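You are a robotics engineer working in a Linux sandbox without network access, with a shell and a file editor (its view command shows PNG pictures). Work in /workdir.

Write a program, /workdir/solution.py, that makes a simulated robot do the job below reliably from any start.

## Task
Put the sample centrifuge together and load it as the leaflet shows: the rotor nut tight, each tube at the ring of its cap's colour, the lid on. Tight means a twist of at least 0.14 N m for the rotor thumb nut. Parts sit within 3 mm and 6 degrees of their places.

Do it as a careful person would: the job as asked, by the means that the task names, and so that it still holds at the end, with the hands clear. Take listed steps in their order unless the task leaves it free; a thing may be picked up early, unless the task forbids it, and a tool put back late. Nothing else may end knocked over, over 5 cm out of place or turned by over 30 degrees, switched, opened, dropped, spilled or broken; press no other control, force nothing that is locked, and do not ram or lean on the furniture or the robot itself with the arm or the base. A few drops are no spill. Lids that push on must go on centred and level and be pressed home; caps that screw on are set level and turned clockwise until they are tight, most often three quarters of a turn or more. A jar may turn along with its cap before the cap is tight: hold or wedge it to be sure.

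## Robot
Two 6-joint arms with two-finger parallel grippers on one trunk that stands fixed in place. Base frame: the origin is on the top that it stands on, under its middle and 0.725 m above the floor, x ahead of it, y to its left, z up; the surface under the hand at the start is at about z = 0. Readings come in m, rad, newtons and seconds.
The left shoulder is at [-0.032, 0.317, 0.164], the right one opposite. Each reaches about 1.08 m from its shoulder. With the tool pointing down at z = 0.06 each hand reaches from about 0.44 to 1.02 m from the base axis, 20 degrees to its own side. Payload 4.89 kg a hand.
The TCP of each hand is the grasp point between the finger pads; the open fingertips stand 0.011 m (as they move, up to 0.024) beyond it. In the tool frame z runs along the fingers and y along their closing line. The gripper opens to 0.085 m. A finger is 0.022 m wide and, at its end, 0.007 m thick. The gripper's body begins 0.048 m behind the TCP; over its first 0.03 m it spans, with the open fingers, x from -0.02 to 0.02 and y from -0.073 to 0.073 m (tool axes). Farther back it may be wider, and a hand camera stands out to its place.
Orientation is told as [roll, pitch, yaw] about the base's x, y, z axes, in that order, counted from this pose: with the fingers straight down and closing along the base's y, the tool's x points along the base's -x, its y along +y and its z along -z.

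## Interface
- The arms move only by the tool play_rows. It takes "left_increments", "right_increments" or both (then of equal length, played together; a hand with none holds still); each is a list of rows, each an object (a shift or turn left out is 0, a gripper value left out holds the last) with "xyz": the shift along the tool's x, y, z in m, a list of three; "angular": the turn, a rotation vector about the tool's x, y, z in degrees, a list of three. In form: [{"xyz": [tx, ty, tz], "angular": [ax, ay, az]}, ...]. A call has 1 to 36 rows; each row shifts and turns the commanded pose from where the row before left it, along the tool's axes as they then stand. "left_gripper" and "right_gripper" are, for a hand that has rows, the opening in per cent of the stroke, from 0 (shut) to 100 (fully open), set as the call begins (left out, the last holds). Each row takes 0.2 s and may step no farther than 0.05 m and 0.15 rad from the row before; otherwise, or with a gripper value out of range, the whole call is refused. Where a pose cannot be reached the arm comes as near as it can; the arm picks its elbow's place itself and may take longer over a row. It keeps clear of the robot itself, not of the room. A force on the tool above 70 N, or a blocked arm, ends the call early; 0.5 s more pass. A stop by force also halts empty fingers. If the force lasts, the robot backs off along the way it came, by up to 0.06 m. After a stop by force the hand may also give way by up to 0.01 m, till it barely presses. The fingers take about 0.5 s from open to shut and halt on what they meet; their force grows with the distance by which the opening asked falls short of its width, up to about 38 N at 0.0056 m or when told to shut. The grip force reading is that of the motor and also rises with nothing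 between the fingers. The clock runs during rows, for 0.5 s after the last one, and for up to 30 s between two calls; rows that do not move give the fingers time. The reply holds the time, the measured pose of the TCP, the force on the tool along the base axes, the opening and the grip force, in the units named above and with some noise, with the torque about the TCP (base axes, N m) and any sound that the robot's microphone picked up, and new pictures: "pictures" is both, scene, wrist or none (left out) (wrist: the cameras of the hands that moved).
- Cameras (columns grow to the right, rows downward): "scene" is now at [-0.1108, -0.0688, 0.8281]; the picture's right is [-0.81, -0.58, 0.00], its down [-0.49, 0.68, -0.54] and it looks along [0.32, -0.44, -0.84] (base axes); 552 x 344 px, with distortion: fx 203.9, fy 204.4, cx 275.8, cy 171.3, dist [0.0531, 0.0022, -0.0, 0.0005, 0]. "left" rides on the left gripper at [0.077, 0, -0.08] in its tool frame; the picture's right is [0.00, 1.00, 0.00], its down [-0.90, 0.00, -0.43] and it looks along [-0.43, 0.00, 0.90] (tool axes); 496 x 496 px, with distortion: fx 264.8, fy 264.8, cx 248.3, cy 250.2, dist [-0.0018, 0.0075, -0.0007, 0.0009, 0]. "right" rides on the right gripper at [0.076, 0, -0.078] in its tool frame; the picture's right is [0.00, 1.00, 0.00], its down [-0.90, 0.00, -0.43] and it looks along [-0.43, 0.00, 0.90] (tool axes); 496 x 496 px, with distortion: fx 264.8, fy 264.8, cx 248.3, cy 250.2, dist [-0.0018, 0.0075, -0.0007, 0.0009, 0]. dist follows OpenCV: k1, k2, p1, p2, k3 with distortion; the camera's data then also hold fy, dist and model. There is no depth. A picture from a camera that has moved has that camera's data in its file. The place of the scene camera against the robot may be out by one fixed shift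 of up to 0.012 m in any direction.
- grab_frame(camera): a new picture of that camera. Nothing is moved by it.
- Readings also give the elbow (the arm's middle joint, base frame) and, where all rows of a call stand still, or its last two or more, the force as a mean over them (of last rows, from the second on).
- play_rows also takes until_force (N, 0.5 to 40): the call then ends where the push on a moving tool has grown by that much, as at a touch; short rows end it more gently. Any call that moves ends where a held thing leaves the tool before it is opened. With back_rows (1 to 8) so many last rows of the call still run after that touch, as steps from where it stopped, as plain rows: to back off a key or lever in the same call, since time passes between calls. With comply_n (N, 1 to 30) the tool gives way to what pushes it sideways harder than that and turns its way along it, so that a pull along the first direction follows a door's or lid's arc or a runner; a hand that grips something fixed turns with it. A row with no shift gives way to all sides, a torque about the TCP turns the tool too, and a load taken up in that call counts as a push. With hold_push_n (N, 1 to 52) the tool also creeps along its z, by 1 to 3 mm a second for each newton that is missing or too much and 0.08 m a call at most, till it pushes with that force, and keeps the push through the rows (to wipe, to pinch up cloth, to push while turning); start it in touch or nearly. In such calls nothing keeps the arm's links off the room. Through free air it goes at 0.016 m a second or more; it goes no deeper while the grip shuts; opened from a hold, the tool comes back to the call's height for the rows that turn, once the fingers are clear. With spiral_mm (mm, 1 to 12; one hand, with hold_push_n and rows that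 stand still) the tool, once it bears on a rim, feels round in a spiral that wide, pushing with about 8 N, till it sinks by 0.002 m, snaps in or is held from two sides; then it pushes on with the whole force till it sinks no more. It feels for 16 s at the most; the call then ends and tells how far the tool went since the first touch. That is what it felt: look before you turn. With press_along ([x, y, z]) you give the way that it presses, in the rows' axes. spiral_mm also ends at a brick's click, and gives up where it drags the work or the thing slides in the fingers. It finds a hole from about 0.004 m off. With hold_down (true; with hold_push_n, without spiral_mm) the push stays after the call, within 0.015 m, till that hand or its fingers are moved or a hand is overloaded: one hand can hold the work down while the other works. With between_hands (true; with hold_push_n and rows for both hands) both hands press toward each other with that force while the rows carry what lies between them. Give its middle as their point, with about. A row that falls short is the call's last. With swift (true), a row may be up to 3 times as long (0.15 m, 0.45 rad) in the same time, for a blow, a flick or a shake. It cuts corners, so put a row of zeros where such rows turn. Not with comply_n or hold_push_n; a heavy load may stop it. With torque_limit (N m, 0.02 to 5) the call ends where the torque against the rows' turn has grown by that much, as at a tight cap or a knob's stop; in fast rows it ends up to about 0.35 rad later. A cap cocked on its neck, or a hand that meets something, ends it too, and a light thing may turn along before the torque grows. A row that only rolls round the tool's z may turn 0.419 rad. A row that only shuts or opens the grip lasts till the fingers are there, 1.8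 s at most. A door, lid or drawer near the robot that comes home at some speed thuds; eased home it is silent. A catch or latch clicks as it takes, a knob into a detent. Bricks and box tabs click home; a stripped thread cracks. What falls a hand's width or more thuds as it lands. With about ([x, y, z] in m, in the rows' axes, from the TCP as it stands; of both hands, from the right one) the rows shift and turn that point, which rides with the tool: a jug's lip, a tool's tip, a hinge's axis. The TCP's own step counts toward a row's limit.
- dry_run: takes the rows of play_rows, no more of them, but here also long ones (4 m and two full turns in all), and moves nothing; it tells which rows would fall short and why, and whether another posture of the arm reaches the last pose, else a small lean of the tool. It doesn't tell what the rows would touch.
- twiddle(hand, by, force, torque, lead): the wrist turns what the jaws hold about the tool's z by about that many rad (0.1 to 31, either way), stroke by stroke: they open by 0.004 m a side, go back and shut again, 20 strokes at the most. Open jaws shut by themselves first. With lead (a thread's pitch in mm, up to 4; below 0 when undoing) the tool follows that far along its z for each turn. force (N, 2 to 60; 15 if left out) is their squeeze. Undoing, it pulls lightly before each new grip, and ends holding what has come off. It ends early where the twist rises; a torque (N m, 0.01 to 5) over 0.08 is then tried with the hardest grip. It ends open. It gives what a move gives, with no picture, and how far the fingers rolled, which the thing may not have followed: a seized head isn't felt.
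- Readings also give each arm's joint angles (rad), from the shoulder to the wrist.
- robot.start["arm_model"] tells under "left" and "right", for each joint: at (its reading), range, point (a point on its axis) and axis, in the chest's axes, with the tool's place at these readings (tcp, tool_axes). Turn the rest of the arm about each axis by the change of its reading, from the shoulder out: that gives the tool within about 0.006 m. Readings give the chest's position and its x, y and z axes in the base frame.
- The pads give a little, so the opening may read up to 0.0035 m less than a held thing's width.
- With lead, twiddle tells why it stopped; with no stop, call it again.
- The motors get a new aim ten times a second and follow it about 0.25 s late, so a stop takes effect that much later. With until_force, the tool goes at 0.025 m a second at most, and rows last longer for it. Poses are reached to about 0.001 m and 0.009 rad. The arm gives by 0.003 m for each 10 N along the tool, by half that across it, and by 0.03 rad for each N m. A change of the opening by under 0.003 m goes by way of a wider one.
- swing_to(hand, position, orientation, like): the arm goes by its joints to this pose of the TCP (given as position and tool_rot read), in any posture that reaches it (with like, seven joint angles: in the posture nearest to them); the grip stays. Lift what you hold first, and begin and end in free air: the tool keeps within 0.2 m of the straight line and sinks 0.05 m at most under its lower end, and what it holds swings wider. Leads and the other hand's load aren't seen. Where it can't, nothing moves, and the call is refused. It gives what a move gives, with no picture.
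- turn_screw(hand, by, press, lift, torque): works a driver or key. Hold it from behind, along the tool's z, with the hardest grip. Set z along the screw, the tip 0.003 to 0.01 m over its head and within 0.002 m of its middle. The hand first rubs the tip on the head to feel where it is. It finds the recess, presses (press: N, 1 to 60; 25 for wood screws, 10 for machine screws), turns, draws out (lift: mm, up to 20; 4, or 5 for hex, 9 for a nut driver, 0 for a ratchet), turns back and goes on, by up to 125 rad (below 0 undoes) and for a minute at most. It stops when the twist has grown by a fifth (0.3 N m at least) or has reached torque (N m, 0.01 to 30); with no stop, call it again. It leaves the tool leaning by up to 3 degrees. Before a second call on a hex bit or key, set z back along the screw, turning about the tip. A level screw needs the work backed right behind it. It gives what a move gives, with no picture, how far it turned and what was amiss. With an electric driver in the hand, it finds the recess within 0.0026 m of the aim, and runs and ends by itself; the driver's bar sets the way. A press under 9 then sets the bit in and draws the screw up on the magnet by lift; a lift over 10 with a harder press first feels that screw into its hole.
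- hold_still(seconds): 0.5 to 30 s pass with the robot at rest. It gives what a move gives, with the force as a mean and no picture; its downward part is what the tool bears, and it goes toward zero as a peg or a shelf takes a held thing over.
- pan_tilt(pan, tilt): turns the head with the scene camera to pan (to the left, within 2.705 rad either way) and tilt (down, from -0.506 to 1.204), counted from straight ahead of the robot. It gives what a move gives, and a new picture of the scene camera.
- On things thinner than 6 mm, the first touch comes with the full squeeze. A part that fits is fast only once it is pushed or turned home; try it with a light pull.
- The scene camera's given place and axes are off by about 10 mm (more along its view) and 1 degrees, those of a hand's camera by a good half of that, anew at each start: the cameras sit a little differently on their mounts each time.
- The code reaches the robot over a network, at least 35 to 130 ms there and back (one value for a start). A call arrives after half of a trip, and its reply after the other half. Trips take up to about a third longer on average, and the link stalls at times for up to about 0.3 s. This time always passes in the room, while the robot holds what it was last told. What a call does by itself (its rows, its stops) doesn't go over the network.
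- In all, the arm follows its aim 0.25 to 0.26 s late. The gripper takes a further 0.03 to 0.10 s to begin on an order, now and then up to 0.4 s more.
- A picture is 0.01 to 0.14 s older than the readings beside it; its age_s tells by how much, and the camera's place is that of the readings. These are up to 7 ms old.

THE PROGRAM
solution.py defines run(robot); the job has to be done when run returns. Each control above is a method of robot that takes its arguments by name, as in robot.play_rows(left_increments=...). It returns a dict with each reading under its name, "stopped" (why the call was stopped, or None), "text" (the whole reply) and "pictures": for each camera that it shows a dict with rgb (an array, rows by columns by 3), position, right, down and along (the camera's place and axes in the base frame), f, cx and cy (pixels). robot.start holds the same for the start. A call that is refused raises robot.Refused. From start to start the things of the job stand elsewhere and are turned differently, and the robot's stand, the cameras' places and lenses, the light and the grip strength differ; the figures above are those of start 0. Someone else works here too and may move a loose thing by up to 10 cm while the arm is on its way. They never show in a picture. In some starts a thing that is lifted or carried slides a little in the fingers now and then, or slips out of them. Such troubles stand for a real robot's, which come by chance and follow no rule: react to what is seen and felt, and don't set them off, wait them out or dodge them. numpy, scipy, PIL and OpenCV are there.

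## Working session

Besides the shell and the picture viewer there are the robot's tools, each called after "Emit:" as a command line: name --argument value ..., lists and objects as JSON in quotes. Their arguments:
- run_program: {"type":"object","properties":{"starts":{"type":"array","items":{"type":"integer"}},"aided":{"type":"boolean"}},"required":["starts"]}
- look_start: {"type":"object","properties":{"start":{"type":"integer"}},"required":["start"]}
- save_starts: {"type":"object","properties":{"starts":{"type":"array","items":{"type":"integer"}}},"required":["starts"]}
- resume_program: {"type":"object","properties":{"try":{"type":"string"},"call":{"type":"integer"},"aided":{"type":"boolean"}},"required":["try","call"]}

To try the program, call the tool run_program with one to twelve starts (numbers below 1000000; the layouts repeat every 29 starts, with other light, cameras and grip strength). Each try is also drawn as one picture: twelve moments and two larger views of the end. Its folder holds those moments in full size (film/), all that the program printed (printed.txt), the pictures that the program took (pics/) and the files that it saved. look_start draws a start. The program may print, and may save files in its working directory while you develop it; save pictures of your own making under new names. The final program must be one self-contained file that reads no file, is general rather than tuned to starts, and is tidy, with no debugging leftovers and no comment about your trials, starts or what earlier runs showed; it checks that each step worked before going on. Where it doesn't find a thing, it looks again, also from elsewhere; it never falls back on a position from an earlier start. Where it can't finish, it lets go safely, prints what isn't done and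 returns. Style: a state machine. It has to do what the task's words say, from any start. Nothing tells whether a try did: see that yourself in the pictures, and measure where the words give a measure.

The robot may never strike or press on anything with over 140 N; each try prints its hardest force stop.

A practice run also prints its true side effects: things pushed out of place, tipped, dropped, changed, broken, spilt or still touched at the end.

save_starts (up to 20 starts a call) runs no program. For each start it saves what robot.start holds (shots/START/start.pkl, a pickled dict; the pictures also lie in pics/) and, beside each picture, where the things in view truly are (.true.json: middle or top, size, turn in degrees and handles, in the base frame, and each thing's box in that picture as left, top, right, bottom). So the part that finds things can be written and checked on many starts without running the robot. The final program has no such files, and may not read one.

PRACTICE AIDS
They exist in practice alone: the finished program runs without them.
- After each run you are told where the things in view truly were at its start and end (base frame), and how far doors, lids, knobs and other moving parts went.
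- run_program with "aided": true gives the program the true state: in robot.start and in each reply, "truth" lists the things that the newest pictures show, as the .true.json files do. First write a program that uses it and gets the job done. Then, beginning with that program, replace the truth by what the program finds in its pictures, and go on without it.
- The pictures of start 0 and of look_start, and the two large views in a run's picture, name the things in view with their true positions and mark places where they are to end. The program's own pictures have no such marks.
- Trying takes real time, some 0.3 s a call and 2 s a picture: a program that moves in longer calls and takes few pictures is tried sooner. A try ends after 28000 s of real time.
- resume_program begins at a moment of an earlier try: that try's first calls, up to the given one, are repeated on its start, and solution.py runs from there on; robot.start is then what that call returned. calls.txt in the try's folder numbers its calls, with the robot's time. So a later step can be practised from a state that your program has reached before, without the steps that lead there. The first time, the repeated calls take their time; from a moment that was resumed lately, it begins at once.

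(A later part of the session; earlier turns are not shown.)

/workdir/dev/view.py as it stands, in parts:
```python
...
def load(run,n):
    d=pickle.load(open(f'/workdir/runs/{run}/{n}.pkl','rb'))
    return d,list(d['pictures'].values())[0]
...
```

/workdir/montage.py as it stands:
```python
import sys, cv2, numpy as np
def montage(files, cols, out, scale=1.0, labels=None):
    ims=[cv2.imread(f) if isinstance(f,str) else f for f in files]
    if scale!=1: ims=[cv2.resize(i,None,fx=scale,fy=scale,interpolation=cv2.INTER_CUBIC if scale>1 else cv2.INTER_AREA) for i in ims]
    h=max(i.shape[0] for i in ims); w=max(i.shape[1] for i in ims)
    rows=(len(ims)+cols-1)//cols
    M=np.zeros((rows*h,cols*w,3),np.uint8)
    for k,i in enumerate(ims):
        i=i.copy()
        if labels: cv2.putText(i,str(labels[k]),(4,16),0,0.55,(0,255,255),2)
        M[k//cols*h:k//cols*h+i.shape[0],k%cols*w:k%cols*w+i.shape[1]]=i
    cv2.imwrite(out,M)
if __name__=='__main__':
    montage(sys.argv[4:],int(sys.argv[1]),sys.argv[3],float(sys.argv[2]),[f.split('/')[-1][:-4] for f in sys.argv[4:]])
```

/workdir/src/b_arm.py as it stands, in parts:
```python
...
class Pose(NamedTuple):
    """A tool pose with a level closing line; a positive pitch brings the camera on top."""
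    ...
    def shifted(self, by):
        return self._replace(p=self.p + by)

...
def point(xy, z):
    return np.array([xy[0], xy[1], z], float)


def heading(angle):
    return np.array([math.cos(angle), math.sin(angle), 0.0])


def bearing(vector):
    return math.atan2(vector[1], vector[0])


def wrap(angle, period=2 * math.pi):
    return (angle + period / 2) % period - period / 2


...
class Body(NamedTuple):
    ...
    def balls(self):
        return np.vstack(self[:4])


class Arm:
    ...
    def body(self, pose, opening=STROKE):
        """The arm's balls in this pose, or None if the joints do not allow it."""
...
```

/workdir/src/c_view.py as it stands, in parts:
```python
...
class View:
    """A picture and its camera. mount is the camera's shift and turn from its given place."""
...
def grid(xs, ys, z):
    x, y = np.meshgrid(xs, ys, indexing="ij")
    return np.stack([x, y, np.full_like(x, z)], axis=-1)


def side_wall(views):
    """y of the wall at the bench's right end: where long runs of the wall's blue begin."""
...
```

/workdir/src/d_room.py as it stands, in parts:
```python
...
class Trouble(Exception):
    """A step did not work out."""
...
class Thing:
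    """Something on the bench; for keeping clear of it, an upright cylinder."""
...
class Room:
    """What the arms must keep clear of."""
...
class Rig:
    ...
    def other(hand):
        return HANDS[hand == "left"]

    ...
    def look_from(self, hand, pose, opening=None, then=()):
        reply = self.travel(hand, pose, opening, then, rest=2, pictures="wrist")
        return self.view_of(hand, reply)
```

View /workdir/m.png

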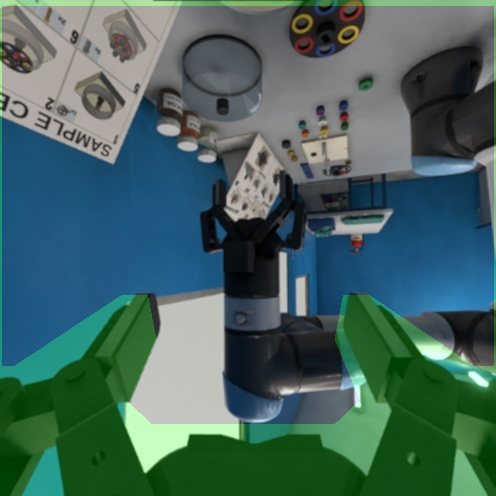

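```bash
cd /workdir/src; cat > f_scout.py <<'E'

# ---------------------------------------------------------------- searching the bench

LENS_AXIS = np.array([-0.43, 0.0, 0.9026])
LENS_DOWN = np.array([-0.9026, 0.0, -0.43])


def aimed_at(target, distance, yaw, pitch):
    """The tool pose whose camera has the target in the middle of its picture."""
    pose = Pose(np.asarray(target, float), yaw, pitch)
    return pose.shifted(-pose.axes @ (LENS + distance * LENS_AXIS))


def hidden(eye, points, balls):
    """Which points lie behind one of the balls, as seen from the eye."""
    rays = points - eye
    length = np.linalg.norm(rays, axis=1, keepdims=True)
    centres = balls[:, :3] - eye
    along = np.clip((rays / length) @ centres.T, 0, length)
    square = (centres ** 2).sum(1) - 2 * along * ((rays / length) @ centres.T) + along ** 2
    return (square < balls[:, 3] ** 2).any(axis=1)


class Scout:
    """Picks the camera poses that show most of what has not been seen yet."""

    def __init__(self, rig):
        self.rig = rig
        self.cells = grid(np.arange(0.02, 0.61, 0.02), np.arange(-1.2, 0.63, 0.02), 0.02).reshape(-1, 3)
        self.posts = []
        for hand, x, y, yaw in itertools.product(HANDS, (0.12, 0.22, 0.32, 0.42), np.arange(-1.0, 0.6, 0.1),
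                                                 np.radians(np.arange(-180, 180, 45))):
            pose = Pose(np.array([x, y, 0.29]), yaw, 0.25)
            if rig.arms[hand].body(pose):
                self.posts.append((hand, pose, self.sight(pose)))

    def sight(self, pose):
        """How well each cell shows from this pose, from 0 to 1, if nothing is in between."""
        local = (self.cells - pose.p) @ pose.axes - LENS
        depth = np.maximum(local @ LENS_AXIS, 1e-3)
        across, down = np.abs(local[:, 1]) / depth, local @ LENS_DOWN / depth
        framed = (across < 0.82) & (down > -0.82) & ((down < 0.08) | (down < 0.5) & (across < 0.24))
        return (framed * np.clip((0.58 - np.linalg.norm(local, axis=1)) / 0.14, 0, 0.9)).astype(np.float32)

    def screens(self, hand, pose):
        """Balls for all that may hide the bench from this pose."""
        rig, arm = self.rig, self.rig.arms[hand]
        tall = [[*thing.xy, thing.top / 2, thing.radius + 0.01] for thing in rig.room.things if thing.radius > 0.07]
        return np.vstack([arm.column, arm.body(pose).shoulder, rig.balls(rig.other(hand)), Room.POLE, *tall])

    def next_view(self, unseen, hands=HANDS):
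        """Take the most telling picture and lower the cells' weights in unseen by what it showed."""
        rig = self.rig
        unseen[self.cells[:, 1] < rig.room.wall + 0.02] = 0
        choices = []
        for hand, pose, sight in sorted(self.posts, key=lambda post: -float(post[2] @ unseen)):
            if len(choices) >= 40:
                break
            if hand in hands and rig.gap(hand, pose) > 0.025:
                sight = sight * ~hidden(pose.p + pose.axes @ LENS, self.cells, self.screens(hand, pose))
                choices.append((float(sight @ unseen), hand, pose, sight))
        for _, hand, pose, sight in sorted(choices, key=lambda choice: -choice[0])[:8]:
            try:
                view = rig.look_from(hand, pose, STROKE)
            except Trouble:
                continue
            unseen *= 1 - sight
            return hand, view
        raise Trouble("no viewpoint can be reached")

    def views_round(self, hand, target, count):
        """Reachable poses that show the target from directions as different as may be."""
        rig, choices = self.rig, []
        for yaw, pitch in itertools.product(np.radians(np.arange(-180, 180, 15)), (0.55, 0.2, -0.2)):
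            for distance in (0.2, 0.25, 0.3):
                pose = aimed_at(target, distance, yaw, pitch)
                rim = target + 0.07 * np.array([heading(angle) for angle in range(6)])
                if (rig.gap(hand, pose) > 0.025
                        and not hidden(pose.p + pose.axes @ LENS, rim, self.own_screens(hand, pose)).any()):
                    choices.append((pose, 1 - 1.5 * (distance - 0.2)))
                    break
        chosen = []
        while choices and len(chosen) < count:
            def novelty(choice):
                turns = [math.hypot(wrap(choice[0].yaw - pose.yaw), 2 * (choice[0].pitch - pose.pitch))
                         for pose in chosen]
                return choice[1] * min(turns, default=abs(rig.arms[hand].body(choice[0]).roll))
            best = max(range(len(choices)), key=lambda index: novelty(choices[index]))
            chosen.append(choices.pop(best)[0])
        return sorted(chosen, key=lambda pose: rig.arms[hand].body(pose).roll)

    def own_screens(self, hand, pose):
        arms = self.rig.arms
        return np.vstack([arms[hand].body(pose).shoulder, *(arm.column for arm in arms.values()), Room.POLE])

E
cd ..; cat > dev/t1.py <<'E'
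import pickle,time
def run(robot):
    room=Room(); rig=Rig(robot,room); st=robot.start
    w=side_wall([rig.view_of('right',st)])
    room.wall=w if w else side_wall([View(st['pictures']['scene'])])+0.03
    T={}; log=[]
    def note(tr):
        for t in tr:
            T[(t['name'],tuple(t['centre']))]=t
    orig=rig.view_of
    def view_of(hand,reply):
        v=orig(hand,reply); tr=reply.get('truth'); note(tr if isinstance(tr,list) else tr['things'])
        log.append((hand,reply['pictures'][hand],v.tool,v.opening,tr)); return v
    rig.view_of=view_of
    t0=time.process_time()
    sc=Scout(rig); print('scout',time.process_time()-t0)
    unseen=(sc.cells[:,1]<room.wall+1.15).astype(np.float32)
    for k in range(8):
        t0=time.process_time()
        h,v=sc.next_view(unseen); print(k,h,rig.pose(h),unseen.sum(),(unseen>0.5).sum(),round(time.process_time()-t0,2))
    dims={'rotor':(.066,.026),'dome lid':(.089,.1),'centrifuge base':(.12,.155),'steel bucket':(.014,.063)}
    for (n,c),t in T.items():
        if n in dims or 'capped' in n: room.things.append(Thing(n,np.array(c[:2]),*dims.get(n,(.01,.106))))
    ro=[t for t in room.things if t.kind=='rotor'][0]
    if not any(t.kind=='centrifuge base' for t in room.things):
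        room.things.append(Thing('b',np.array([.33,room.wall+.55]),.17,.155)); print('no base')
    for h in HANDS:
        for pose in sc.views_round(h,point(ro.xy,0.008),5):
            try: rig.look_from(h,pose); print(h,pose)
            except Trouble as e: print('TROUBLE',e,h,pose)
    pickle.dump((log,T,room.wall),open('log.pkl','wb'))
E
cat src/{a_head,b_arm,c_view,d_room,f_scout}.py dev/t1.py > solution.py
```

```text
(no output)
```

Emit:
run_program --starts '[0,17]' --aided true

```text
start 0: the program ran to its end; ended at 115 s after 23 calls; force stops 0; side effects: none; picture: runs/008_start0/film.png
truly, at the start (base frame, m): rotor middle [0.22, -0.323, 0.013], turned -83.0 degrees; clamp washer middle [0.101, -0.301, 0.005], turned 31.0 degrees; steel bucket middle [0.29, -0.809, 0.032], turned -92.0 degrees; red capped tube middle [0.405, -0.816, 0.056], turned -90.0 degrees; steel bucket middle [0.184, -0.562, 0.032], turned 45.0 degrees; blue capped tube middle [0.406, -0.693, 0.056], turned -90.0 degrees; steel bucket middle [0.479, -0.751, 0.032], turned -99.0 degrees; yellow capped tube middle [0.406, -0.734, 0.056], turned -90.0 degrees; steel bucket middle [0.089, -0.834, 0.032], turned -161.0 degrees; red capped tube middle [0.405, -0.898, 0.056], turned -90.0 degrees; steel bucket middle [0.195, -0.863, 0.032], turned 123.0 degrees; blue capped tube middle [0.405, -0.775, 0.056], turned -90.0 degrees; steel bucket middle [0.159, -0.647, 0.032], turned -174.0 degrees; yellow capped tube middle [0.405, -0.857, 0.056], turned -90.0 degrees; dome lid middle [0.498, -0.213, 0.05], turned 35.0 degrees; rotor thumb nut middle [0.235, -0.125, 0.008], turned -56.0 degrees
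truly, at the end (base frame, m): rotor middle [0.22, -0.323, 0.013], turned -83.0 degrees; clamp washer middle [0.101, -0.301, 0.005], turned 31.0 degrees; steel bucket middle [0.29, -0.809, 0.032], turned -92.0 degrees; red capped tube middle [0.405, -0.816, 0.056], turned -90.0 degrees; steel bucket middle [0.184, -0.562, 0.032], turned 45.0 degrees; steel bucket middle [0.479, -0.751, 0.032], turned -99.0 degrees; red capped tube middle [0.405, -0.898, 0.056], turned -90.0 degrees; steel bucket middle [0.195, -0.863, 0.032], turned 123.0 degrees; blue capped tube middle [0.405, -0.775, 0.056], turned -90.0 degrees; steel bucket middle [0.159, -0.647, 0.032], turned -174.0 degrees; yellow capped tube middle [0.405, -0.857, 0.056], turned -90.0 degrees; dome lid middle [0.498, -0.213, 0.05], turned 35.0 degrees; rotor thumb nut middle [0.235, -0.125, 0.008], turned -56.0 degrees; centrifuge base middle [0.33, -0.54, 0.077], turned -90.0 degrees; blue filter middle [0.265, -0.052, 0.009], turned -90.0 degrees; purple filter middle [0.325, -0.052, 0.009], turned -90.0 degrees
scout 0.47914797099999995
0 right Pose(p=array([ 0.3195, -0.7008,  0.2895]), yaw=-3.14, pitch=0.248) 1223.2334 1166 0.57
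1 left Pose(p=array([ 0.3196, -0.1996,  0.2897]), yaw=-1.568, pitch=0.246) 776.91614 667 0.32
2 right Pose(p=array([ 0.2192, -0.8019,  0.2898]), yaw=0.0, pitch=0.252) 508.68088 383 0.37
3 right Pose(p=array([ 0.3193, -0.3003,  0.2901]), yaw=1.573, pitch=0.249) 298.26605 176 0.42
4 right Pose(p=array([ 0.4182, -0.7992,  0.2895]), yaw=2.356, pitch=0.248) 189.35458 79 0.39
5 right Pose(p=array([ 0.2193, -0.201 ,  0.2889]), yaw=0.003, pitch=0.251) 151.76062 70 0.45
6 right Pose(p=array([ 0.2202, -0.6995,  0.2919]), yaw=0.003, pitch=0.251) 125.12276 64 0.36
7 right Pose(p=array([ 0.3192, -0.6003,  0.2906]), yaw=-1.569, pitch=0.246) 108.1932 58 0.39
left Pose(p=array([ 0.22      , -0.31185036,  0.10830432]), yaw=np.float64(1.5707963267948966), pitch=0.2)
left Pose(p=array([ 0.19219018, -0.31554838,  0.10472827]), yaw=np.float64(-0.2617993877991494), pitch=-0.2)
TROUBLE no way for the left arm left Pose(p=array([ 0.26841935, -0.33597393,  0.14811216]), yaw=np.float64(-0.2617993877991494), pitch=0.55)
left Pose(p=array([ 0.22      , -0.29420916,  0.10472827]), yaw=np.float64(-1.5707963267948966), pitch=-0.2)
left Pose(p=array([ 0.27882822, -0.323     ,  0.14468728]), yaw=np.float64(-3.141592653589793), pitch=-0.2)
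right Pose(p=array([ 0.1975661 , -0.28414335,  0.09839995]), yaw=np.float64(2.0943951023931953), pitch=0.55)
right Pose(p=array([ 0.22557482, -0.31334413,  0.10830432]), yaw=np.float64(1.0471975511965976), pitch=0.2)
right Pose(p=array([ 0.26333897, -0.31138736,  0.09839995]), yaw=np.float64(0.2617993877991494), pitch=0.55)
right Pose(p=array([ 0.19058589, -0.27205327,  0.14468728]), yaw=np.float64(-1.0471975511965976), pitch=-0.2)
right Pose(p=array([ 0.24780982, -0.31554838,  0.10472827]), yaw=np.float64(-2.8797932657906435), pitch=-0.2)

start 17: the program ran to its end; ended at 86 s after 19 calls; force stops 0; side effects: none; picture: runs/008_start17/film.png
truly, at the start (base frame, m): rotor middle [0.055, 0.151, 0.013], turned 6.0 degrees; clamp washer middle [0.24, 0.208, 0.005], turned -50.0 degrees; steel bucket middle [0.421, 0.02, 0.032], turned 31.0 degrees; red capped tube middle [0.28, -0.275, 0.056], turned -90.0 degrees; steel bucket middle [0.103, -0.099, 0.032], turned -110.0 degrees; blue capped tube middle [0.281, -0.152, 0.056], turned -90.0 degrees; steel bucket middle [0.388, -0.272, 0.032], turned 51.0 degrees; yellow capped tube middle [0.281, -0.193, 0.056], turned -90.0 degrees; steel bucket middle [0.393, -0.13, 0.032], turned 118.0 degrees; red capped tube middle [0.28, -0.357, 0.056], turned -90.0 degrees; steel bucket middle [0.145, -0.029, 0.032], turned 164.0 degrees; blue capped tube middle [0.28, -0.234, 0.056], turned -90.0 degrees; steel bucket middle [0.103, -0.155, 0.032], turned 68.0 degrees; yellow capped tube middle [0.28, -0.316, 0.056], turned -90.0 degrees; dome lid middle [0.462, 0.248, 0.05], turned -85.0 degrees; rotor thumb nut middle [0.3, 0.374, 0.008], turned 65.0 degrees
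truly, at the end (base frame, m): rotor middle [0.055, 0.151, 0.013], turned 6.0 degrees; red capped tube middle [0.28, -0.275, 0.056], turned -90.0 degrees; steel bucket middle [0.103, -0.099, 0.032], turned -110.0 degrees; blue capped tube middle [0.281, -0.152, 0.056], turned -90.0 degrees; steel bucket middle [0.388, -0.272, 0.032], turned 51.0 degrees; yellow capped tube middle [0.281, -0.193, 0.056], turned -90.0 degrees; red capped tube middle [0.28, -0.357, 0.056], turned -90.0 degrees; steel bucket middle [0.145, -0.029, 0.032], turned 164.0 degrees; blue capped tube middle [0.28, -0.234, 0.056], turned -90.0 degrees; steel bucket middle [0.103, -0.155, 0.032], turned 68.0 degrees; yellow capped tube middle [0.28, -0.316, 0.056], turned -90.0 degrees; dome lid middle [0.462, 0.248, 0.05], turned -85.0 degrees; rotor thumb nut middle [0.3, 0.374, 0.008], turned 65.0 degrees; centrifuge base middle [0.28, 0.01, 0.077], turned -90.0 degrees; bucket holder middle [0.215, -0.24, 0.016], turned -90.0 degrees; blue filter middle [0.215, 0.498, 0.009], turned -90.0 degrees
scout 0.5354837910000001
0 left Pose(p=array([ 0.3196, -0.2005,  0.2897]), yaw=3.14, pitch=0.25) 1253.2334 1196 0.61
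1 left Pose(p=array([0.419 , 0.3001, 0.2895]), yaw=-0.786, pitch=0.249) 816.1669 707 0.4
2 left Pose(p=array([0.2196, 0.1009, 0.2883]), yaw=-0.002, pitch=0.248) 584.2105 473 0.4
3 right Pose(p=array([ 0.3206, -0.3007,  0.2897]), yaw=1.572, pitch=0.248) 396.8055 291 0.43
4 left Pose(p=array([0.3198, 0.3984, 0.29  ]), yaw=-1.571, pitch=0.253) 261.9219 167 0.38
5 left Pose(p=array([0.4219, 0.1002, 0.2903]), yaw=-3.14, pitch=0.248) 189.41255 114 0.42
6 right Pose(p=array([ 0.321 , -0.1999,  0.2905]), yaw=1.572, pitch=0.248) 151.23398 92 0.44
7 left Pose(p=array([0.22  , 0.3985, 0.2885]), yaw=-1.574, pitch=0.252) 130.8566 83 0.44
no base
left Pose(p=array([0.05211426, 0.16176973, 0.10830432]), yaw=np.float64(1.8325957145940461), pitch=0.2)
left Pose(p=array([0.02719018, 0.15845162, 0.10472827]), yaw=np.float64(-0.2617993877991494), pitch=-0.2)
left Pose(p=array([0.09833897, 0.16261264, 0.09839995]), yaw=np.float64(0.2617993877991494), pitch=0.55)
left Pose(p=array([0.05788574, 0.14023027, 0.10830432]), yaw=np.float64(-1.3089969389957472), pitch=0.2)
left Pose(p=array([0.08280982, 0.15845162, 0.10472827]), yaw=np.float64(-2.8797932657906435), pitch=-0.2)
right Pose(p=array([0.06939542, 0.1759336 , 0.10472827]), yaw=np.float64(-2.0943951023931953), pitch=-0.2)
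right Pose(p=array([0.10594673, 0.12158589, 0.14468728]), yaw=np.float64(2.6179938779914944), pitch=-0.2)
right Pose(p=array([0.0774339 , 0.18985665, 0.09839995]), yaw=np.float64(1.0471975511965976), pitch=0.55)
right Pose(p=array([0.06576973, 0.15388574, 0.10830432]), yaw=np.float64(0.2617993877991494), pitch=0.2)
right Pose(p=array([0.0984116 , 0.1259363 , 0.14811216]), yaw=np.float64(-0.5235987755982988), pitch=0.55)
```

```bash
cd /workdir; sed -i -e "s/; print('scout'.*//" -e "s/; print(k,h,rig.pose.*//" -e "s/; print(h,pose)$//" -e "s/print('TROUBLE',e,h,pose)/print('TROUBLE',e)/" dev/t1.py; cat src/{a_head,b_arm,c_view,d_room,f_scout}.py dev/t1.py > solution.py
```

```text
(no output)
```

Emit:
run_program --starts '[1,3,4,5,9,11,13,19,20,21,22,23]' --aided true

```text
start 1: the program ran to its end; ended at 93 s after 24 calls; force stops 0; side effects: none; picture: runs/009_start1/film.png
truly, at the start (base frame, m): rotor middle [0.16, -0.209, 0.013], turned 88.0 degrees; clamp washer middle [0.179, -0.346, 0.005], turned 96.0 degrees; steel bucket middle [0.359, -0.851, 0.032], turned 49.0 degrees; red capped tube middle [0.356, -0.705, 0.056], turned -105.0 degrees; steel bucket middle [0.143, -0.533, 0.032], turned -82.0 degrees; blue capped tube middle [0.387, -0.586, 0.056], turned -105.0 degrees; steel bucket middle [0.165, -0.85, 0.032], turned 26.0 degrees; yellow capped tube middle [0.377, -0.625, 0.056], turned -105.0 degrees; steel bucket middle [0.466, -0.688, 0.032], turned -84.0 degrees; red capped tube middle [0.336, -0.784, 0.056], turned -105.0 degrees; steel bucket middle [0.485, -0.583, 0.032], turned 53.0 degrees; blue capped tube middle [0.367, -0.665, 0.056], turned -105.0 degrees; steel bucket middle [0.486, -0.801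, 0.032], turned -141.0 degrees; yellow capped tube middle [0.346, -0.744, 0.056], turned -105.0 degrees; dome lid middle [0.438, -0.203, 0.05], turned -89.0 degrees; rotor thumb nut middle [0.284, -0.085, 0.008], turned -1.0 degrees
truly, at the end (base frame, m): rotor middle [0.16, -0.209, 0.013], turned 88.0 degrees; clamp washer middle [0.179, -0.346, 0.005], turned 96.0 degrees; steel bucket middle [0.359, -0.851, 0.032], turned 49.0 degrees; red capped tube middle [0.356, -0.705, 0.056], turned -105.0 degrees; steel bucket middle [0.143, -0.533, 0.032], turned -82.0 degrees; blue capped tube middle [0.387, -0.586, 0.056], turned -105.0 degrees; yellow capped tube middle [0.377, -0.625, 0.056], turned -105.0 degrees; steel bucket middle [0.466, -0.688, 0.032], turned -84.0 degrees; red capped tube middle [0.336, -0.784, 0.056], turned -105.0 degrees; steel bucket middle [0.485, -0.583, 0.032], turned 53.0 degrees; blue capped tube middle [0.367, -0.665, 0.056], turned -105.0 degrees; steel bucket middle [0.486, -0.801, 0.032], turned -141.0 degrees; yellow capped tube middle [0.346, -0.744, 0.056], turned -105.0 degrees; dome lid middle [0.438, -0.203, 0.05], turned -89.0 degrees; rotor thumb nut middle [0.284, -0.085, 0.008], turned -1.0 degrees; blue filter middle [0.265, 0.048, 0.009], turned -90.0 degrees
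no base
TROUBLE the right arm did not arrive: stopped in row 7 (right hand): the arm was blocked (upper arm on something outside); the commanded pose is now the measured one
TROUBLE the right arm did not arrive: stopped in row 2 (right hand): the arm was blocked (upper arm on something outside); the commanded pose is now the measured one
TROUBLE the right arm did not arrive: stopped in row 2 (right hand): the arm was blocked (upper arm on something outside); the commanded pose is now the measured one

start 3: the program ran to its end; ended at 90 s after 20 calls; force stops 0; side effects: none; picture: runs/009_start3/film.png
truly, at the start (base frame, m): rotor middle [0.175, 0.233, 0.013], turned -85.0 degrees; steel bucket middle [0.089, -0.001, 0.032], turned -105.0 degrees; red capped tube middle [0.293, -0.253, 0.056], turned -84.0 degrees; steel bucket middle [0.366, -0.235, 0.032], turned 133.0 degrees; blue capped tube middle [0.279, -0.131, 0.056], turned -84.0 degrees; steel bucket middle [0.203, -0.298, 0.032], turned -150.0 degrees; yellow capped tube middle [0.284, -0.172, 0.056], turned -84.0 degrees; steel bucket middle [0.198, -0.178, 0.032], turned 34.0 degrees; red capped tube middle [0.302, -0.335, 0.056], turned -84.0 degrees; steel bucket middle [0.406, -0.366, 0.032], turned 103.0 degrees; blue capped tube middle [0.288, -0.212, 0.056], turned -84.0 degrees; steel bucket middle [0.221, -0.395, 0.032], turned 163.0 degrees; yellow capped tube middle [0.297, -0.294, 0.056], turned -84.0 degrees; dome lid middle [0.388, 0.266, 0.05], turned -93.0 degrees; rotor thumb nut middle [0.173, 0.366, 0.008], turned 41.0 degrees; centrifuge leaflet middle [0.524, -0.1, 0.133], turned -90.0 degrees
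truly, at the end (base frame, m): rotor middle [0.175, 0.233, 0.013], turned -85.0 degrees; clamp washer middle [0.196, 0.433, 0.005], turned 66.0 degrees; steel bucket middle [0.089, -0.001, 0.032], turned -105.0 degrees; blue capped tube middle [0.279, -0.131, 0.056], turned -84.0 degrees; yellow capped tube middle [0.284, -0.172, 0.056], turned -84.0 degrees; steel bucket middle [0.198, -0.178, 0.032], turned 34.0 degrees; dome lid middle [0.388, 0.266, 0.05], turned -93.0 degrees; rotor thumb nut middle [0.173, 0.366, 0.008], turned 41.0 degrees; purple filter middle [0.225, 0.498, 0.009], turned -90.0 degrees; centrifuge base middle [0.23, 0.01, 0.077], turned -90.0 degrees; cocoa jar middle [0.58, 0.3, 0.048], turned -76.0 degrees; lentils jar middle [0.588, 0.395, 0.048], turned -90.0 degrees
no base

start 4: the program ran to its end; ended at 96 s after 22 calls; force stops 0; side effects: none; picture: runs/009_start4/film.png
truly, at the start (base frame, m): rotor middle [0.144, -0.268, 0.013], turned 3.0 degrees; clamp washer middle [0.267, -0.112, 0.005], turned -145.0 degrees; steel bucket middle [0.508, -0.854, 0.032], turned -57.0 degrees; red capped tube middle [0.376, -0.723, 0.056], turned -89.0 degrees; blue capped tube middle [0.373, -0.6, 0.056], turned -89.0 degrees; steel bucket middle [0.314, -0.743, 0.032], turned 0.0 degrees; yellow capped tube middle [0.374, -0.641, 0.056], turned -89.0 degrees; steel bucket middle [0.161, -0.68, 0.032], turned 2.0 degrees; red capped tube middle [0.378, -0.805, 0.056], turned -89.0 degrees; blue capped tube middle [0.375, -0.682, 0.056], turned -89.0 degrees; steel bucket middle [0.088, -0.763, 0.032], turned -105.0 degrees; yellow capped tube middle [0.377, -0.764, 0.056], turned -89.0 degrees; dome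 lid middle [0.481, -0.166, 0.05], turned 104.0 degrees; rotor thumb nut middle [0.296, -0.03, 0.008], turned 173.0 degrees; centrifuge leaflet middle [0.605, -0.593, 0.133], turned -94.0 degrees; rice jar middle [0.68, 0.04, 0.048], turned -104.0 degrees
truly, at the end (base frame, m): rotor middle [0.144, -0.268, 0.013], turned 3.0 degrees; clamp washer middle [0.267, -0.112, 0.005], turned -145.0 degrees; steel bucket middle [0.508, -0.854, 0.032], turned -57.0 degrees; red capped tube middle [0.376, -0.723, 0.056], turned -89.0 degrees; steel bucket middle [0.357, -0.894, 0.032], turned 67.0 degrees; steel bucket middle [0.314, -0.743, 0.032], turned 0.0 degrees; steel bucket middle [0.161, -0.68, 0.032], turned 2.0 degrees; red capped tube middle [0.378, -0.805, 0.056], turned -89.0 degrees; steel bucket middle [0.297, -0.876, 0.032], turned 92.0 degrees; yellow capped tube middle [0.377, -0.764, 0.056], turned -89.0 degrees; dome lid middle [0.481, -0.166, 0.05], turned 104.0 degrees; rotor thumb nut middle [0.296, -0.03, 0.008], turned 173.0 degrees; centrifuge base middle [0.33, -0.44, 0.077], turned -90.0 degrees; blue filter middle [0.265, 0.048, 0.009], turned -90.0 degrees; purple filter middle [0.325, 0.048, 0.009], turned -90.0 degrees; red filter middle [0.265, 0.104, 0.009], turned -90.0 degrees

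start 5: the program ran to its end; ended at 108 s after 22 calls; force stops 0; side effects: none; picture: runs/009_start5/film.png
truly, at the start (base frame, m): rotor middle [0.05, 0.146, 0.013], turned 7.0 degrees; clamp washer middle [0.235, 0.227, 0.005], turned 133.0 degrees; steel bucket middle [0.412, -0.025, 0.032], turned -56.0 degrees; red capped tube middle [0.315, -0.26, 0.056], turned -90.0 degrees; steel bucket middle [0.408, -0.309, 0.032], turned 78.0 degrees; blue capped tube middle [0.315, -0.137, 0.056], turned -90.0 degrees; yellow capped tube middle [0.315, -0.178, 0.056], turned -90.0 degrees; steel bucket middle [0.127, -0.022, 0.032], turned -58.0 degrees; red capped tube middle [0.315, -0.342, 0.056], turned -90.0 degrees; steel bucket middle [0.138, -0.092, 0.032], turned 12.0 degrees; blue capped tube middle [0.315, -0.219, 0.056], turned -90.0 degrees; steel bucket middle [0.387, -0.233, 0.032], turned -71.0 degrees; yellow capped tube middle [0.315, -0.301, 0.056], turned -90.0 degrees; dome lid middle [0.442, 0.284, 0.05], turned -83.0 degrees; rotor thumb nut middle [0.205, 0.294, 0.008], turned -53.0 degrees; centrifuge leaflet middle [0.567, -0.13, 0.133], turned -94.0 degrees
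truly, at the end (base frame, m): rotor middle [0.05, 0.146, 0.013], turned 7.0 degrees; clamp washer middle [0.235, 0.227, 0.005], turned 133.0 degrees; steel bucket middle [0.412, -0.025, 0.032], turned -56.0 degrees; red capped tube middle [0.315, -0.26, 0.056], turned -90.0 degrees; steel bucket middle [0.408, -0.309, 0.032], turned 78.0 degrees; steel bucket middle [0.108, -0.261, 0.032], turned -6.0 degrees; yellow capped tube middle [0.315, -0.178, 0.056], turned -90.0 degrees; steel bucket middle [0.127, -0.022, 0.032], turned -58.0 degrees; red capped tube middle [0.315, -0.342, 0.056], turned -90.0 degrees; steel bucket middle [0.138, -0.092, 0.032], turned 12.0 degrees; blue capped tube middle [0.315, -0.219, 0.056], turned -90.0 degrees; yellow capped tube middle [0.315, -0.301, 0.056], turned -90.0 degrees; dome lid middle [0.442, 0.284, 0.05], turned -83.0 degrees; rotor thumb nut middle [0.205, 0.294, 0.008], turned -53.0 degrees; centrifuge base middle [0.28, 0.01, 0.077], turned -90.0 degrees; blue filter middle [0.215, 0.498, 0.009], turned -90.0 degrees

start 9: the program ran to its end; ended at 118 s after 22 calls; force stops 0; side effects: none; picture: runs/009_start9/film.png
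truly, at the start (base frame, m): rotor middle [0.188, -0.084, 0.013], turned -32.0 degrees; clamp washer middle [0.333, -0.176, 0.005], turned -122.0 degrees; steel bucket middle [0.416, -0.51, 0.032], turned 63.0 degrees; red capped tube middle [0.334, -0.604, 0.056], turned -94.0 degrees; steel bucket middle [0.18, -0.512, 0.032], turned 75.0 degrees; blue capped tube middle [0.344, -0.481, 0.056], turned -94.0 degrees; steel bucket middle [0.069, -0.652, 0.032], turned -110.0 degrees; yellow capped tube middle [0.341, -0.522, 0.056], turned -94.0 degrees; steel bucket middle [0.154, -0.288, 0.032], turned -50.0 degrees; red capped tube middle [0.328, -0.686, 0.056], turned -94.0 degrees; steel bucket middle [0.436, -0.613, 0.032], turned -97.0 degrees; blue capped tube middle [0.338, -0.563, 0.056], turned -94.0 degrees; steel bucket middle [0.393, -0.807, 0.032], turned 6.0 degrees; yellow capped tube middle [0.331, -0.645, 0.056], turned -94.0 degrees; dome lid middle [0.495, -0.048, 0.05], turned -172.0 degrees; rotor thumb nut middle [0.23, 0.064, 0.008], turned 88.0 degrees
truly, at the end (base frame, m): rotor middle [0.188, -0.084, 0.013], turned -32.0 degrees; clamp washer middle [0.333, -0.176, 0.005], turned -122.0 degrees; steel bucket middle [0.18, -0.512, 0.032], turned 75.0 degrees; steel bucket middle [0.069, -0.652, 0.032], turned -110.0 degrees; steel bucket middle [0.154, -0.288, 0.032], turned -50.0 degrees; steel bucket middle [0.436, -0.613, 0.032], turned -97.0 degrees; steel bucket middle [0.393, -0.807, 0.032], turned 6.0 degrees; dome lid middle [0.495, -0.048, 0.05], turned -172.0 degrees; rotor thumb nut middle [0.23, 0.064, 0.008], turned 88.0 degrees; blue filter middle [0.265, 0.148, 0.009], turned -90.0 degrees; centrifuge base middle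 [0.33, -0.34, 0.077], turned -90.0 degrees; purple filter middle [0.325, 0.148, 0.009], turned -90.0 degrees; red filter middle [0.265, 0.204, 0.009], turned -90.0 degrees; white filter middle [0.325, 0.204, 0.009], turned -90.0 degrees; teal filter middle [0.385, 0.204, 0.009], turned -90.0 degrees; green filter middle [0.265, 0.26, 0.009], turned -90.0 degrees

start 11: the program ran to its end; ended at 121 s after 26 calls; force stops 0; side effects: none; picture: runs/009_start11/film.png
truly, at the start (base frame, m): rotor middle [0.304, -0.129, 0.013], turned 178.0 degrees; clamp washer middle [0.147, -0.059, 0.005], turned -64.0 degrees; steel bucket middle [0.472, -0.403, 0.032], turned 140.0 degrees; red capped tube middle [0.334, -0.597, 0.056], turned -91.0 degrees; blue capped tube middle [0.336, -0.474, 0.056], turned -91.0 degrees; steel bucket middle [0.189, -0.306, 0.032], turned 80.0 degrees; yellow capped tube middle [0.335, -0.515, 0.056], turned -91.0 degrees; steel bucket middle [0.304, -0.757, 0.032], turned 148.0 degrees; red capped tube middle [0.332, -0.679, 0.056], turned -91.0 degrees; steel bucket middle [0.181, -0.54, 0.032], turned -105.0 degrees; blue capped tube middle [0.335, -0.556, 0.056], turned -91.0 degrees; yellow capped tube middle [0.333, -0.638, 0.056], turned -91.0 degrees; dome lid middle [0.513, -0.113, 0.05], turned -163.0 degrees; rotor thumb nut middle [0.224, 0.021, 0.008], turned 4.0 degrees; cocoa jar middle [0.68, -0.05, 0.048], turned -76.0 degrees; centrifuge leaflet middle [0.611, -0.464, 0.133], turned -91.0 degrees
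truly, at the end (base frame, m): rotor middle [0.304, -0.129, 0.013], turned 178.0 degrees; clamp washer middle [0.147, -0.059, 0.005], turned -64.0 degrees; steel bucket middle [0.472, -0.403, 0.032], turned 140.0 degrees; red capped tube middle [0.334, -0.597, 0.056], turned -91.0 degrees; blue capped tube middle [0.336, -0.474, 0.056], turned -91.0 degrees; steel bucket middle [0.189, -0.306, 0.032], turned 80.0 degrees; yellow capped tube middle [0.335, -0.515, 0.056], turned -91.0 degrees; red capped tube middle [0.332, -0.679, 0.056], turned -91.0 degrees; steel bucket middle [0.181, -0.54, 0.032], turned -105.0 degrees; blue capped tube middle [0.335, -0.556, 0.056], turned -91.0 degrees; yellow capped tube middle [0.333, -0.638, 0.056], turned -91.0 degrees; dome lid middle [0.513, -0.113, 0.05], turned -163.0 degrees; rotor thumb nut middle [0.224, 0.021, 0.008], turned 4.0 degrees; centrifuge base middle [0.33, -0.34, 0.077], turned -90.0 degrees; purple filter middle [0.325, 0.148, 0.009], turned -90.0 degrees; blue filter middle [0.265, 0.148, 0.009], turned -90.0 degrees

start 13: the program ran to its end; ended at 104 s after 23 calls; force stops 0; side effects: none; picture: runs/009_start13/film.png
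truly, at the start (base frame, m): rotor middle [0.191, 0.231, 0.013], turned 112.0 degrees; clamp washer middle [0.205, 0.36, 0.005], turned 168.0 degrees; steel bucket middle [0.153, -0.288, 0.032], turned 62.0 degrees; red capped tube middle [0.336, -0.278, 0.056], turned -90.0 degrees; steel bucket middle [0.145, -0.072, 0.032], turned 73.0 degrees; blue capped tube middle [0.336, -0.155, 0.056], turned -90.0 degrees; steel bucket middle [0.181, 0.1, 0.032], turned -180.0 degrees; yellow capped tube middle [0.336, -0.196, 0.056], turned -90.0 degrees; steel bucket middle [0.464, -0.117, 0.032], turned 25.0 degrees; red capped tube middle [0.336, -0.36, 0.056], turned -90.0 degrees; steel bucket middle [0.415, -0.335, 0.032], turned 21.0 degrees; blue capped tube middle [0.336, -0.237, 0.056], turned -90.0 degrees; steel bucket middle [0.45, -0.221, 0.032], turned 147.0 degrees; yellow capped tube middle [0.336, -0.319, 0.056], turned -90.0 degrees; dome lid middle [0.446, 0.33, 0.05], turned -95.0 degrees; rotor thumb nut middle [0.273, 0.358, 0.008], turned -63.0 degrees
truly, at the end (base frame, m): rotor middle [0.191, 0.231, 0.013], turned 112.0 degrees; clamp washer middle [0.205, 0.36, 0.005], turned 168.0 degrees; steel bucket middle [0.153, -0.288, 0.032], turned 62.0 degrees; red capped tube middle [0.336, -0.278, 0.056], turned -90.0 degrees; steel bucket middle [0.145, -0.072, 0.032], turned 73.0 degrees; blue capped tube middle [0.336, -0.155, 0.056], turned -90.0 degrees; steel bucket middle [0.181, 0.1, 0.032], turned -180.0 degrees; yellow capped tube middle [0.336, -0.196, 0.056], turned -90.0 degrees; red capped tube middle [0.336, -0.36, 0.056], turned -90.0 degrees; blue capped tube middle [0.336, -0.237, 0.056], turned -90.0 degrees; yellow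 capped tube middle [0.336, -0.319, 0.056], turned -90.0 degrees; dome lid middle [0.446, 0.33, 0.05], turned -95.0 degrees; rotor thumb nut middle [0.273, 0.358, 0.008], turned -63.0 degrees; centrifuge base middle [0.33, 0.01, 0.077], turned -90.0 degrees; blue filter middle [0.265, 0.498, 0.009], turned -90.0 degrees; purple filter middle [0.325, 0.498, 0.009], turned -90.0 degrees
no base

start 19: the program ran to its end; ended at 96 s after 21 calls; force stops 0; side effects: none; picture: runs/009_start19/film.png
truly, at the start (base frame, m): rotor middle [0.243, 0.212, 0.013], turned -67.0 degrees; clamp washer middle [0.09, 0.269, 0.005], turned -99.0 degrees; steel bucket middle [0.081, 0.039, 0.032], turned 40.0 degrees; red capped tube middle [0.315, -0.26, 0.056], turned -90.0 degrees; steel bucket middle [0.255, -0.218, 0.032], turned -157.0 degrees; blue capped tube middle [0.315, -0.137, 0.056], turned -90.0 degrees; steel bucket middle [0.099, -0.144, 0.032], turned -52.0 degrees; yellow capped tube middle [0.315, -0.178, 0.056], turned -90.0 degrees; steel bucket middle [0.401, -0.269, 0.032], turned 137.0 degrees; red capped tube middle [0.315, -0.342, 0.056], turned -90.0 degrees; steel bucket middle [0.134, -0.024, 0.032], turned -81.0 degrees; blue capped tube middle [0.315, -0.219, 0.056], turned -90.0 degrees; steel bucket middle [0.4, -0.16, 0.032], turned 119.0 degrees; yellow capped tube middle [0.315, -0.301, 0.056], turned -90.0 degrees; dome lid middle [0.474, 0.261, 0.05], turned -86.0 degrees; rotor thumb nut middle [0.251, 0.34, 0.008], turned -179.0 degrees
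truly, at the end (base frame, m): rotor middle [0.243, 0.212, 0.013], turned -67.0 degrees; clamp washer middle [0.09, 0.269, 0.005], turned -99.0 degrees; steel bucket middle [0.081, 0.039, 0.032], turned 40.0 degrees; blue capped tube middle [0.315, -0.137, 0.056], turned -90.0 degrees; steel bucket middle [0.099, -0.144, 0.032], turned -52.0 degrees; yellow capped tube middle [0.315, -0.178, 0.056], turned -90.0 degrees; steel bucket middle [0.134, -0.024, 0.032], turned -81.0 degrees; blue capped tube middle [0.315, -0.219, 0.056], turned -90.0 degrees; steel bucket middle [0.4, -0.16, 0.032], turned 119.0 degrees; dome lid middle [0.474, 0.261, 0.05], turned -86.0 degrees; rotor thumb nut middle [0.251, 0.34, 0.008], turned -179.0 degrees; centrifuge base middle [0.28, 0.01, 0.077], turned -90.0 degrees; blue filter middle [0.215, 0.498, 0.009], turned -90.0 degrees; purple filter middle [0.275, 0.498, 0.009], turned -90.0 degrees; red filter middle [0.215, 0.554, 0.009], turned -90.0 degrees; white filter middle [0.275, 0.554, 0.009], turned -90.0 degrees
no base

start 20: the program ran to its end; ended at 116 s after 28 calls; force stops 0; side effects: none; picture: runs/009_start20/film.png
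truly, at the start (base frame, m): rotor middle [0.302, -0.288, 0.013], turned -85.0 degrees; clamp washer middle [0.513, -0.431, 0.005], turned 141.0 degrees; steel bucket middle [0.149, -0.52, 0.032], turned 121.0 degrees; red capped tube middle [0.365, -0.848, 0.056], turned -86.0 degrees; steel bucket middle [0.196, -0.752, 0.032], turned 29.0 degrees; blue capped tube middle [0.356, -0.725, 0.056], turned -86.0 degrees; steel bucket middle [0.149, -0.907, 0.032], turned 87.0 degrees; yellow capped tube middle [0.359, -0.766, 0.056], turned -86.0 degrees; steel bucket middle [0.216, -0.993, 0.032], turned -136.0 degrees; red capped tube middle [0.371, -0.929, 0.056], turned -86.0 degrees; steel bucket middle [0.128, -0.602, 0.032], turned 31.0 degrees; blue capped tube middle [0.362, -0.807, 0.056], turned -86.0 degrees; steel bucket middle [0.538, -0.953, 0.032], turned -173.0 degrees; yellow capped tube middle [0.368, -0.889, 0.056], turned -86.0 degrees; dome lid middle [0.52, -0.288, 0.05], turned 179.0 degrees; rotor thumb nut middle [0.371, -0.158, 0.008], turned -106.0 degrees
truly, at the end (base frame, m): rotor middle [0.302, -0.288, 0.013], turned -85.0 degrees; clamp washer middle [0.513, -0.431, 0.005], turned 141.0 degrees; steel bucket middle [0.149, -0.52, 0.032], turned 121.0 degrees; steel bucket middle [0.196, -0.752, 0.032], turned 29.0 degrees; red capped tube middle [0.371, -0.929, 0.056], turned -86.0 degrees; steel bucket middle [0.128, -0.602, 0.032], turned 31.0 degrees; steel bucket middle [0.538, -0.953, 0.032], turned -173.0 degrees; yellow capped tube middle [0.368, -0.889, 0.056], turned -86.0 degrees; dome lid middle [0.52, -0.288, 0.05], turned 179.0 degrees; rotor thumb nut middle [0.371, -0.158, 0.008], turned -106.0 degrees; purple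 filter middle [0.325, -0.052, 0.009], turned -90.0 degrees; blue filter middle [0.265, -0.052, 0.009], turned -90.0 degrees; white filter middle [0.325, 0.004, 0.009], turned -90.0 degrees; red filter middle [0.265, 0.004, 0.009], turned -90.0 degrees; centrifuge base middle [0.33, -0.54, 0.077], turned -90.0 degrees; teal filter middle [0.385, 0.004, 0.009], turned -90.0 degrees

start 21: the program ran to its end; ended at 93 s after 22 calls; force stops 0; side effects: none; picture: runs/009_start21/film.png
truly, at the start (base frame, m): rotor middle [0.264, 0.1, 0.013], turned -85.0 degrees; clamp washer middle [0.124, 0.194, 0.005], turned 55.0 degrees; steel bucket middle [0.471, -0.366, 0.032], turned 2.0 degrees; red capped tube middle [0.365, -0.41, 0.056], turned -90.0 degrees; blue capped tube middle [0.365, -0.287, 0.056], turned -90.0 degrees; steel bucket middle [0.204, -0.273, 0.032], turned 163.0 degrees; yellow capped tube middle [0.365, -0.328, 0.056], turned -90.0 degrees; red capped tube middle [0.365, -0.492, 0.056], turned -90.0 degrees; steel bucket middle [0.451, -0.488, 0.032], turned -69.0 degrees; blue capped tube middle [0.365, -0.369, 0.056], turned -90.0 degrees; steel bucket middle [0.424, -0.275, 0.032], turned 1.0 degrees; yellow capped tube middle [0.365, -0.451, 0.056], turned -90.0 degrees; dome lid middle [0.517, 0.09, 0.05], turned -79.0 degrees; rotor thumb nut middle [0.341, 0.252, 0.008], turned 170.0 degrees; tube holder middle [0.365, -0.39, 0.021], turned -90.0 degrees; centrifuge leaflet middle [0.604, -0.304, 0.133], turned -89.0 degrees
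truly, at the end (base frame, m): rotor middle [0.264, 0.1, 0.013], turned -85.0 degrees; clamp washer middle [0.124, 0.194, 0.005], turned 55.0 degrees; steel bucket middle [0.471, -0.366, 0.032], turned 2.0 degrees; steel bucket middle [0.124, -0.534, 0.032], turned 22.0 degrees; blue capped tube middle [0.365, -0.287, 0.056], turned -90.0 degrees; steel bucket middle [0.204, -0.273, 0.032], turned 163.0 degrees; yellow capped tube middle [0.365, -0.328, 0.056], turned -90.0 degrees; steel bucket middle [0.424, -0.275, 0.032], turned 1.0 degrees; dome lid middle [0.517, 0.09, 0.05], turned -79.0 degrees; rotor thumb nut middle [0.341, 0.252, 0.008], turned 170.0 degrees; blue filter middle [0.265, 0.348, 0.009], turned -90.0 degrees; purple filter middle [0.325, 0.348, 0.009], turned -90.0 degrees; centrifuge base middle [0.33, -0.14, 0.077], turned -90.0 degrees; red filter middle [0.265, 0.404, 0.009], turned -90.0 degrees; white filter middle [0.325, 0.404, 0.009], turned -90.0 degrees; teal filter middle [0.385, 0.404, 0.009], turned -90.0 degrees

start 22: the program ran to its end; ended at 121 s after 25 calls; force stops 0; side effects: none; picture: runs/009_start22/film.png
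truly, at the start (base frame, m): rotor middle [0.283, -0.224, 0.013], turned 163.0 degrees; red capped tube middle [0.337, -0.75, 0.056], turned -97.0 degrees; blue capped tube middle [0.351, -0.628, 0.056], turned -97.0 degrees; steel bucket middle [0.486, -0.537, 0.032], turned -64.0 degrees; yellow capped tube middle [0.346, -0.669, 0.056], turned -97.0 degrees; steel bucket middle [0.41, -0.659, 0.032], turned -170.0 degrees; red capped tube middle [0.327, -0.831, 0.056], turned -97.0 degrees; steel bucket middle [0.444, -0.608, 0.032], turned -22.0 degrees; blue capped tube middle [0.341, -0.709, 0.056], turned -97.0 degrees; yellow capped tube middle [0.332, -0.791, 0.056], turned -97.0 degrees; dome lid middle [0.527, -0.123, 0.05], turned 174.0 degrees; rotor thumb nut middle [0.296, -0.098, 0.008], turned 86.0 degrees; centrifuge base middle [0.33, -0.44, 0.077], turned -90.0 degrees; centrifuge leaflet middle [0.624, -0.55, 0.133], turned -90.0 degrees; lentils jar middle [0.688, -0.055, 0.048], turned -90.0 degrees; rice jar middle [0.68, 0.04, 0.048], turned -104.0 degrees
truly, at the end (base frame, m): rotor middle [0.283, -0.224, 0.013], turned 163.0 degrees; clamp washer middle [0.15, -0.487, 0.005], turned 14.0 degrees; steel bucket middle [0.133, -0.885, 0.032], turned -177.0 degrees; steel bucket middle [0.159, -0.601, 0.032], turned -164.0 degrees; steel bucket middle [0.098, -0.779, 0.032], turned 69.0 degrees; dome lid middle [0.527, -0.123, 0.05], turned 174.0 degrees; rotor thumb nut middle [0.296, -0.098, 0.008], turned 86.0 degrees; centrifuge base middle [0.33, -0.44, 0.077], turned -90.0 degrees; blue filter middle [0.265, 0.048, 0.009], turned -90.0 degrees; purple filter middle [0.325, 0.048, 0.009], turned -90.0 degrees; red filter middle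 [0.265, 0.104, 0.009], turned -90.0 degrees; white filter middle [0.325, 0.104, 0.009], turned -90.0 degrees; teal filter middle [0.385, 0.104, 0.009], turned -90.0 degrees; green filter middle [0.265, 0.16, 0.009], turned -90.0 degrees; yellow filter middle [0.325, 0.16, 0.009], turned -90.0 degrees; orange filter middle [0.385, 0.16, 0.009], turned -90.0 degrees
TROUBLE the left arm did not arrive: it fell short

start 23: the program ran to its end; ended at 110 s after 26 calls; force stops 0; side effects: none; picture: runs/009_start23/film.png
truly, at the start (base frame, m): rotor middle [0.267, -0.272, 0.013], turned -94.0 degrees; clamp washer middle [0.286, -0.115, 0.005], turned 35.0 degrees; red capped tube middle [0.343, -0.804, 0.056], turned -86.0 degrees; blue capped tube middle [0.334, -0.681, 0.056], turned -86.0 degrees; steel bucket middle [0.371, -0.962, 0.032], turned 157.0 degrees; yellow capped tube middle [0.337, -0.722, 0.056], turned -86.0 degrees; steel bucket middle [0.091, -0.85, 0.032], turned -169.0 degrees; red capped tube middle [0.349, -0.885, 0.056], turned -86.0 degrees; steel bucket middle [0.174, -0.99, 0.032], turned 86.0 degrees; blue capped tube middle [0.34, -0.763, 0.056], turned -86.0 degrees; steel bucket middle [0.078, -0.721, 0.032], turned -143.0 degrees; yellow capped tube middle [0.346, -0.844, 0.056], turned -86.0 degrees; dome lid middle [0.488, -0.32, 0.05], turned -101.0 degrees; rotor thumb nut middle [0.498, -0.151, 0.008], turned 134.0 degrees; bucket holder middle [0.265, -0.79, 0.016], turned -90.0 degrees; tube holder middle [0.341, -0.783, 0.021], turned -86.0 degrees
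truly, at the end (base frame, m): rotor middle [0.267, -0.272, 0.013], turned -94.0 degrees; clamp washer middle [0.286, -0.115, 0.005], turned 35.0 degrees; steel bucket middle [0.427, -0.724, 0.032], turned -115.0 degrees; red capped tube middle [0.343, -0.804, 0.056], turned -86.0 degrees; blue capped tube middle [0.334, -0.681, 0.056], turned -86.0 degrees; steel bucket middle [0.371, -0.962, 0.032], turned 157.0 degrees; yellow capped tube middle [0.337, -0.722, 0.056], turned -86.0 degrees; steel bucket middle [0.091, -0.85, 0.032], turned -169.0 degrees; red capped tube middle [0.349, -0.885, 0.056], turned -86.0 degrees; steel bucket middle [0.174, -0.99, 0.032], turned 86.0 degrees; blue capped tube middle [0.34, -0.763, 0.056], turned -86.0 degrees; yellow capped tube middle [0.346, -0.844, 0.056], turned -86.0 degrees; dome lid middle [0.488, -0.32, 0.05], turned -101.0 degrees; rotor thumb nut middle [0.498, -0.151, 0.008], turned 134.0 degrees; blue filter middle [0.265, -0.052, 0.009], turned -90.0 degrees; purple filter middle [0.325, -0.052, 0.009], turned -90.0 degrees
```

```bash
cd /workdir; cat > dev/load.py <<'E'
import pickle,glob,sys,os
for f in sorted(glob.glob('/workdir/src/[a-z]_*.py')): exec(compile(open(f).read(),f,'exec'))
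sys.path.insert(0,'/workdir')
from montage import montage
np.set_printoptions(precision=4,suppress=True,linewidth=160)
def surveys():
    for f in sorted(glob.glob('/workdir/runs/00[89]_start*/log.pkl'),key=lambda f:int(f.split('start')[1].split('/')[0])):
        log,T,wall=pickle.load(open(f,'rb'))
        yield int(f.split('start')[1].split('/')[0]),[(h,View(p,None,tool,op)) for h,p,tool,op,tr in log],T,wall
def bgr(v): return np.clip((v.rgb if hasattr(v,'rgb') else v)[...,::-1]*128,0,255).astype(np.uint8)
E
cat > dev/t2.py <<'E'
from load import *
st=pickle.load(open('/workdir/shots/1/start.pkl','rb')); A=Arm('right',st['arm_model']['right'])
for s,V,T,wall in surveys():
    if s in (1,4,22):
        o=[]
        for h,v in V:
            if h=='right':
                p,R=v.tool; po=Pose(p,math.atan2(-R[0,1],R[1,1]),math.atan2(R[2,0],-R[2,2])); b=A.body(po)
                e=b.shoulder[13,:3]-b.shoulder[4,:3]
                o.append((round(math.degrees(bearing(b.shoulder[3,:3]-A.foot))),round(math.degrees(math.acos(e[2]/.425)))))
        print(s,'housing bearing, lean',o)
E
cd dev; python3 t2.py; cat ../runs/009_start1/calls.txt | tail -8; ls ../runs/009_start1/film; cd ..; python3 montage.py 3 1 m.png $(ls runs/009_start1/film/* | tail -3)
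```

```text
1 housing bearing, lean [(27, 24), (125, 17), (25, 22), (16, 22), (28, 13), (126, 50), (84, 46), (151, 6), (113, 8), (139, 26)]
4 housing bearing, lean [(111, 32), (26, 24), (125, 17), (25, 23), (16, 22), (100, 29), (75, 48), (163, 31), (120, 13), (153, 47), (114, 37)]
22 housing bearing, lean [(19, 11), (27, 24), (109, 29), (16, 22), (109, 31), (126, 4), (110, 33), (65, 33), (116, 11)]
17 66.4 s play_rows
18 74.2 s play_rows
19 76.3 s play_rows
20 79.4 s play_rows
21 80.7 s play_rows
22 84.9 s play_rows
23 88.8 s play_rows
24 92.5 s play_rows
00_0s.png
01_7s.png
02_22s.png
03_28s.png
04_35s.png
05_42s.png
06_57s.png
07_62s.png
08_74s.png
09_79s.png
10_93s.png
11_93s.png
```

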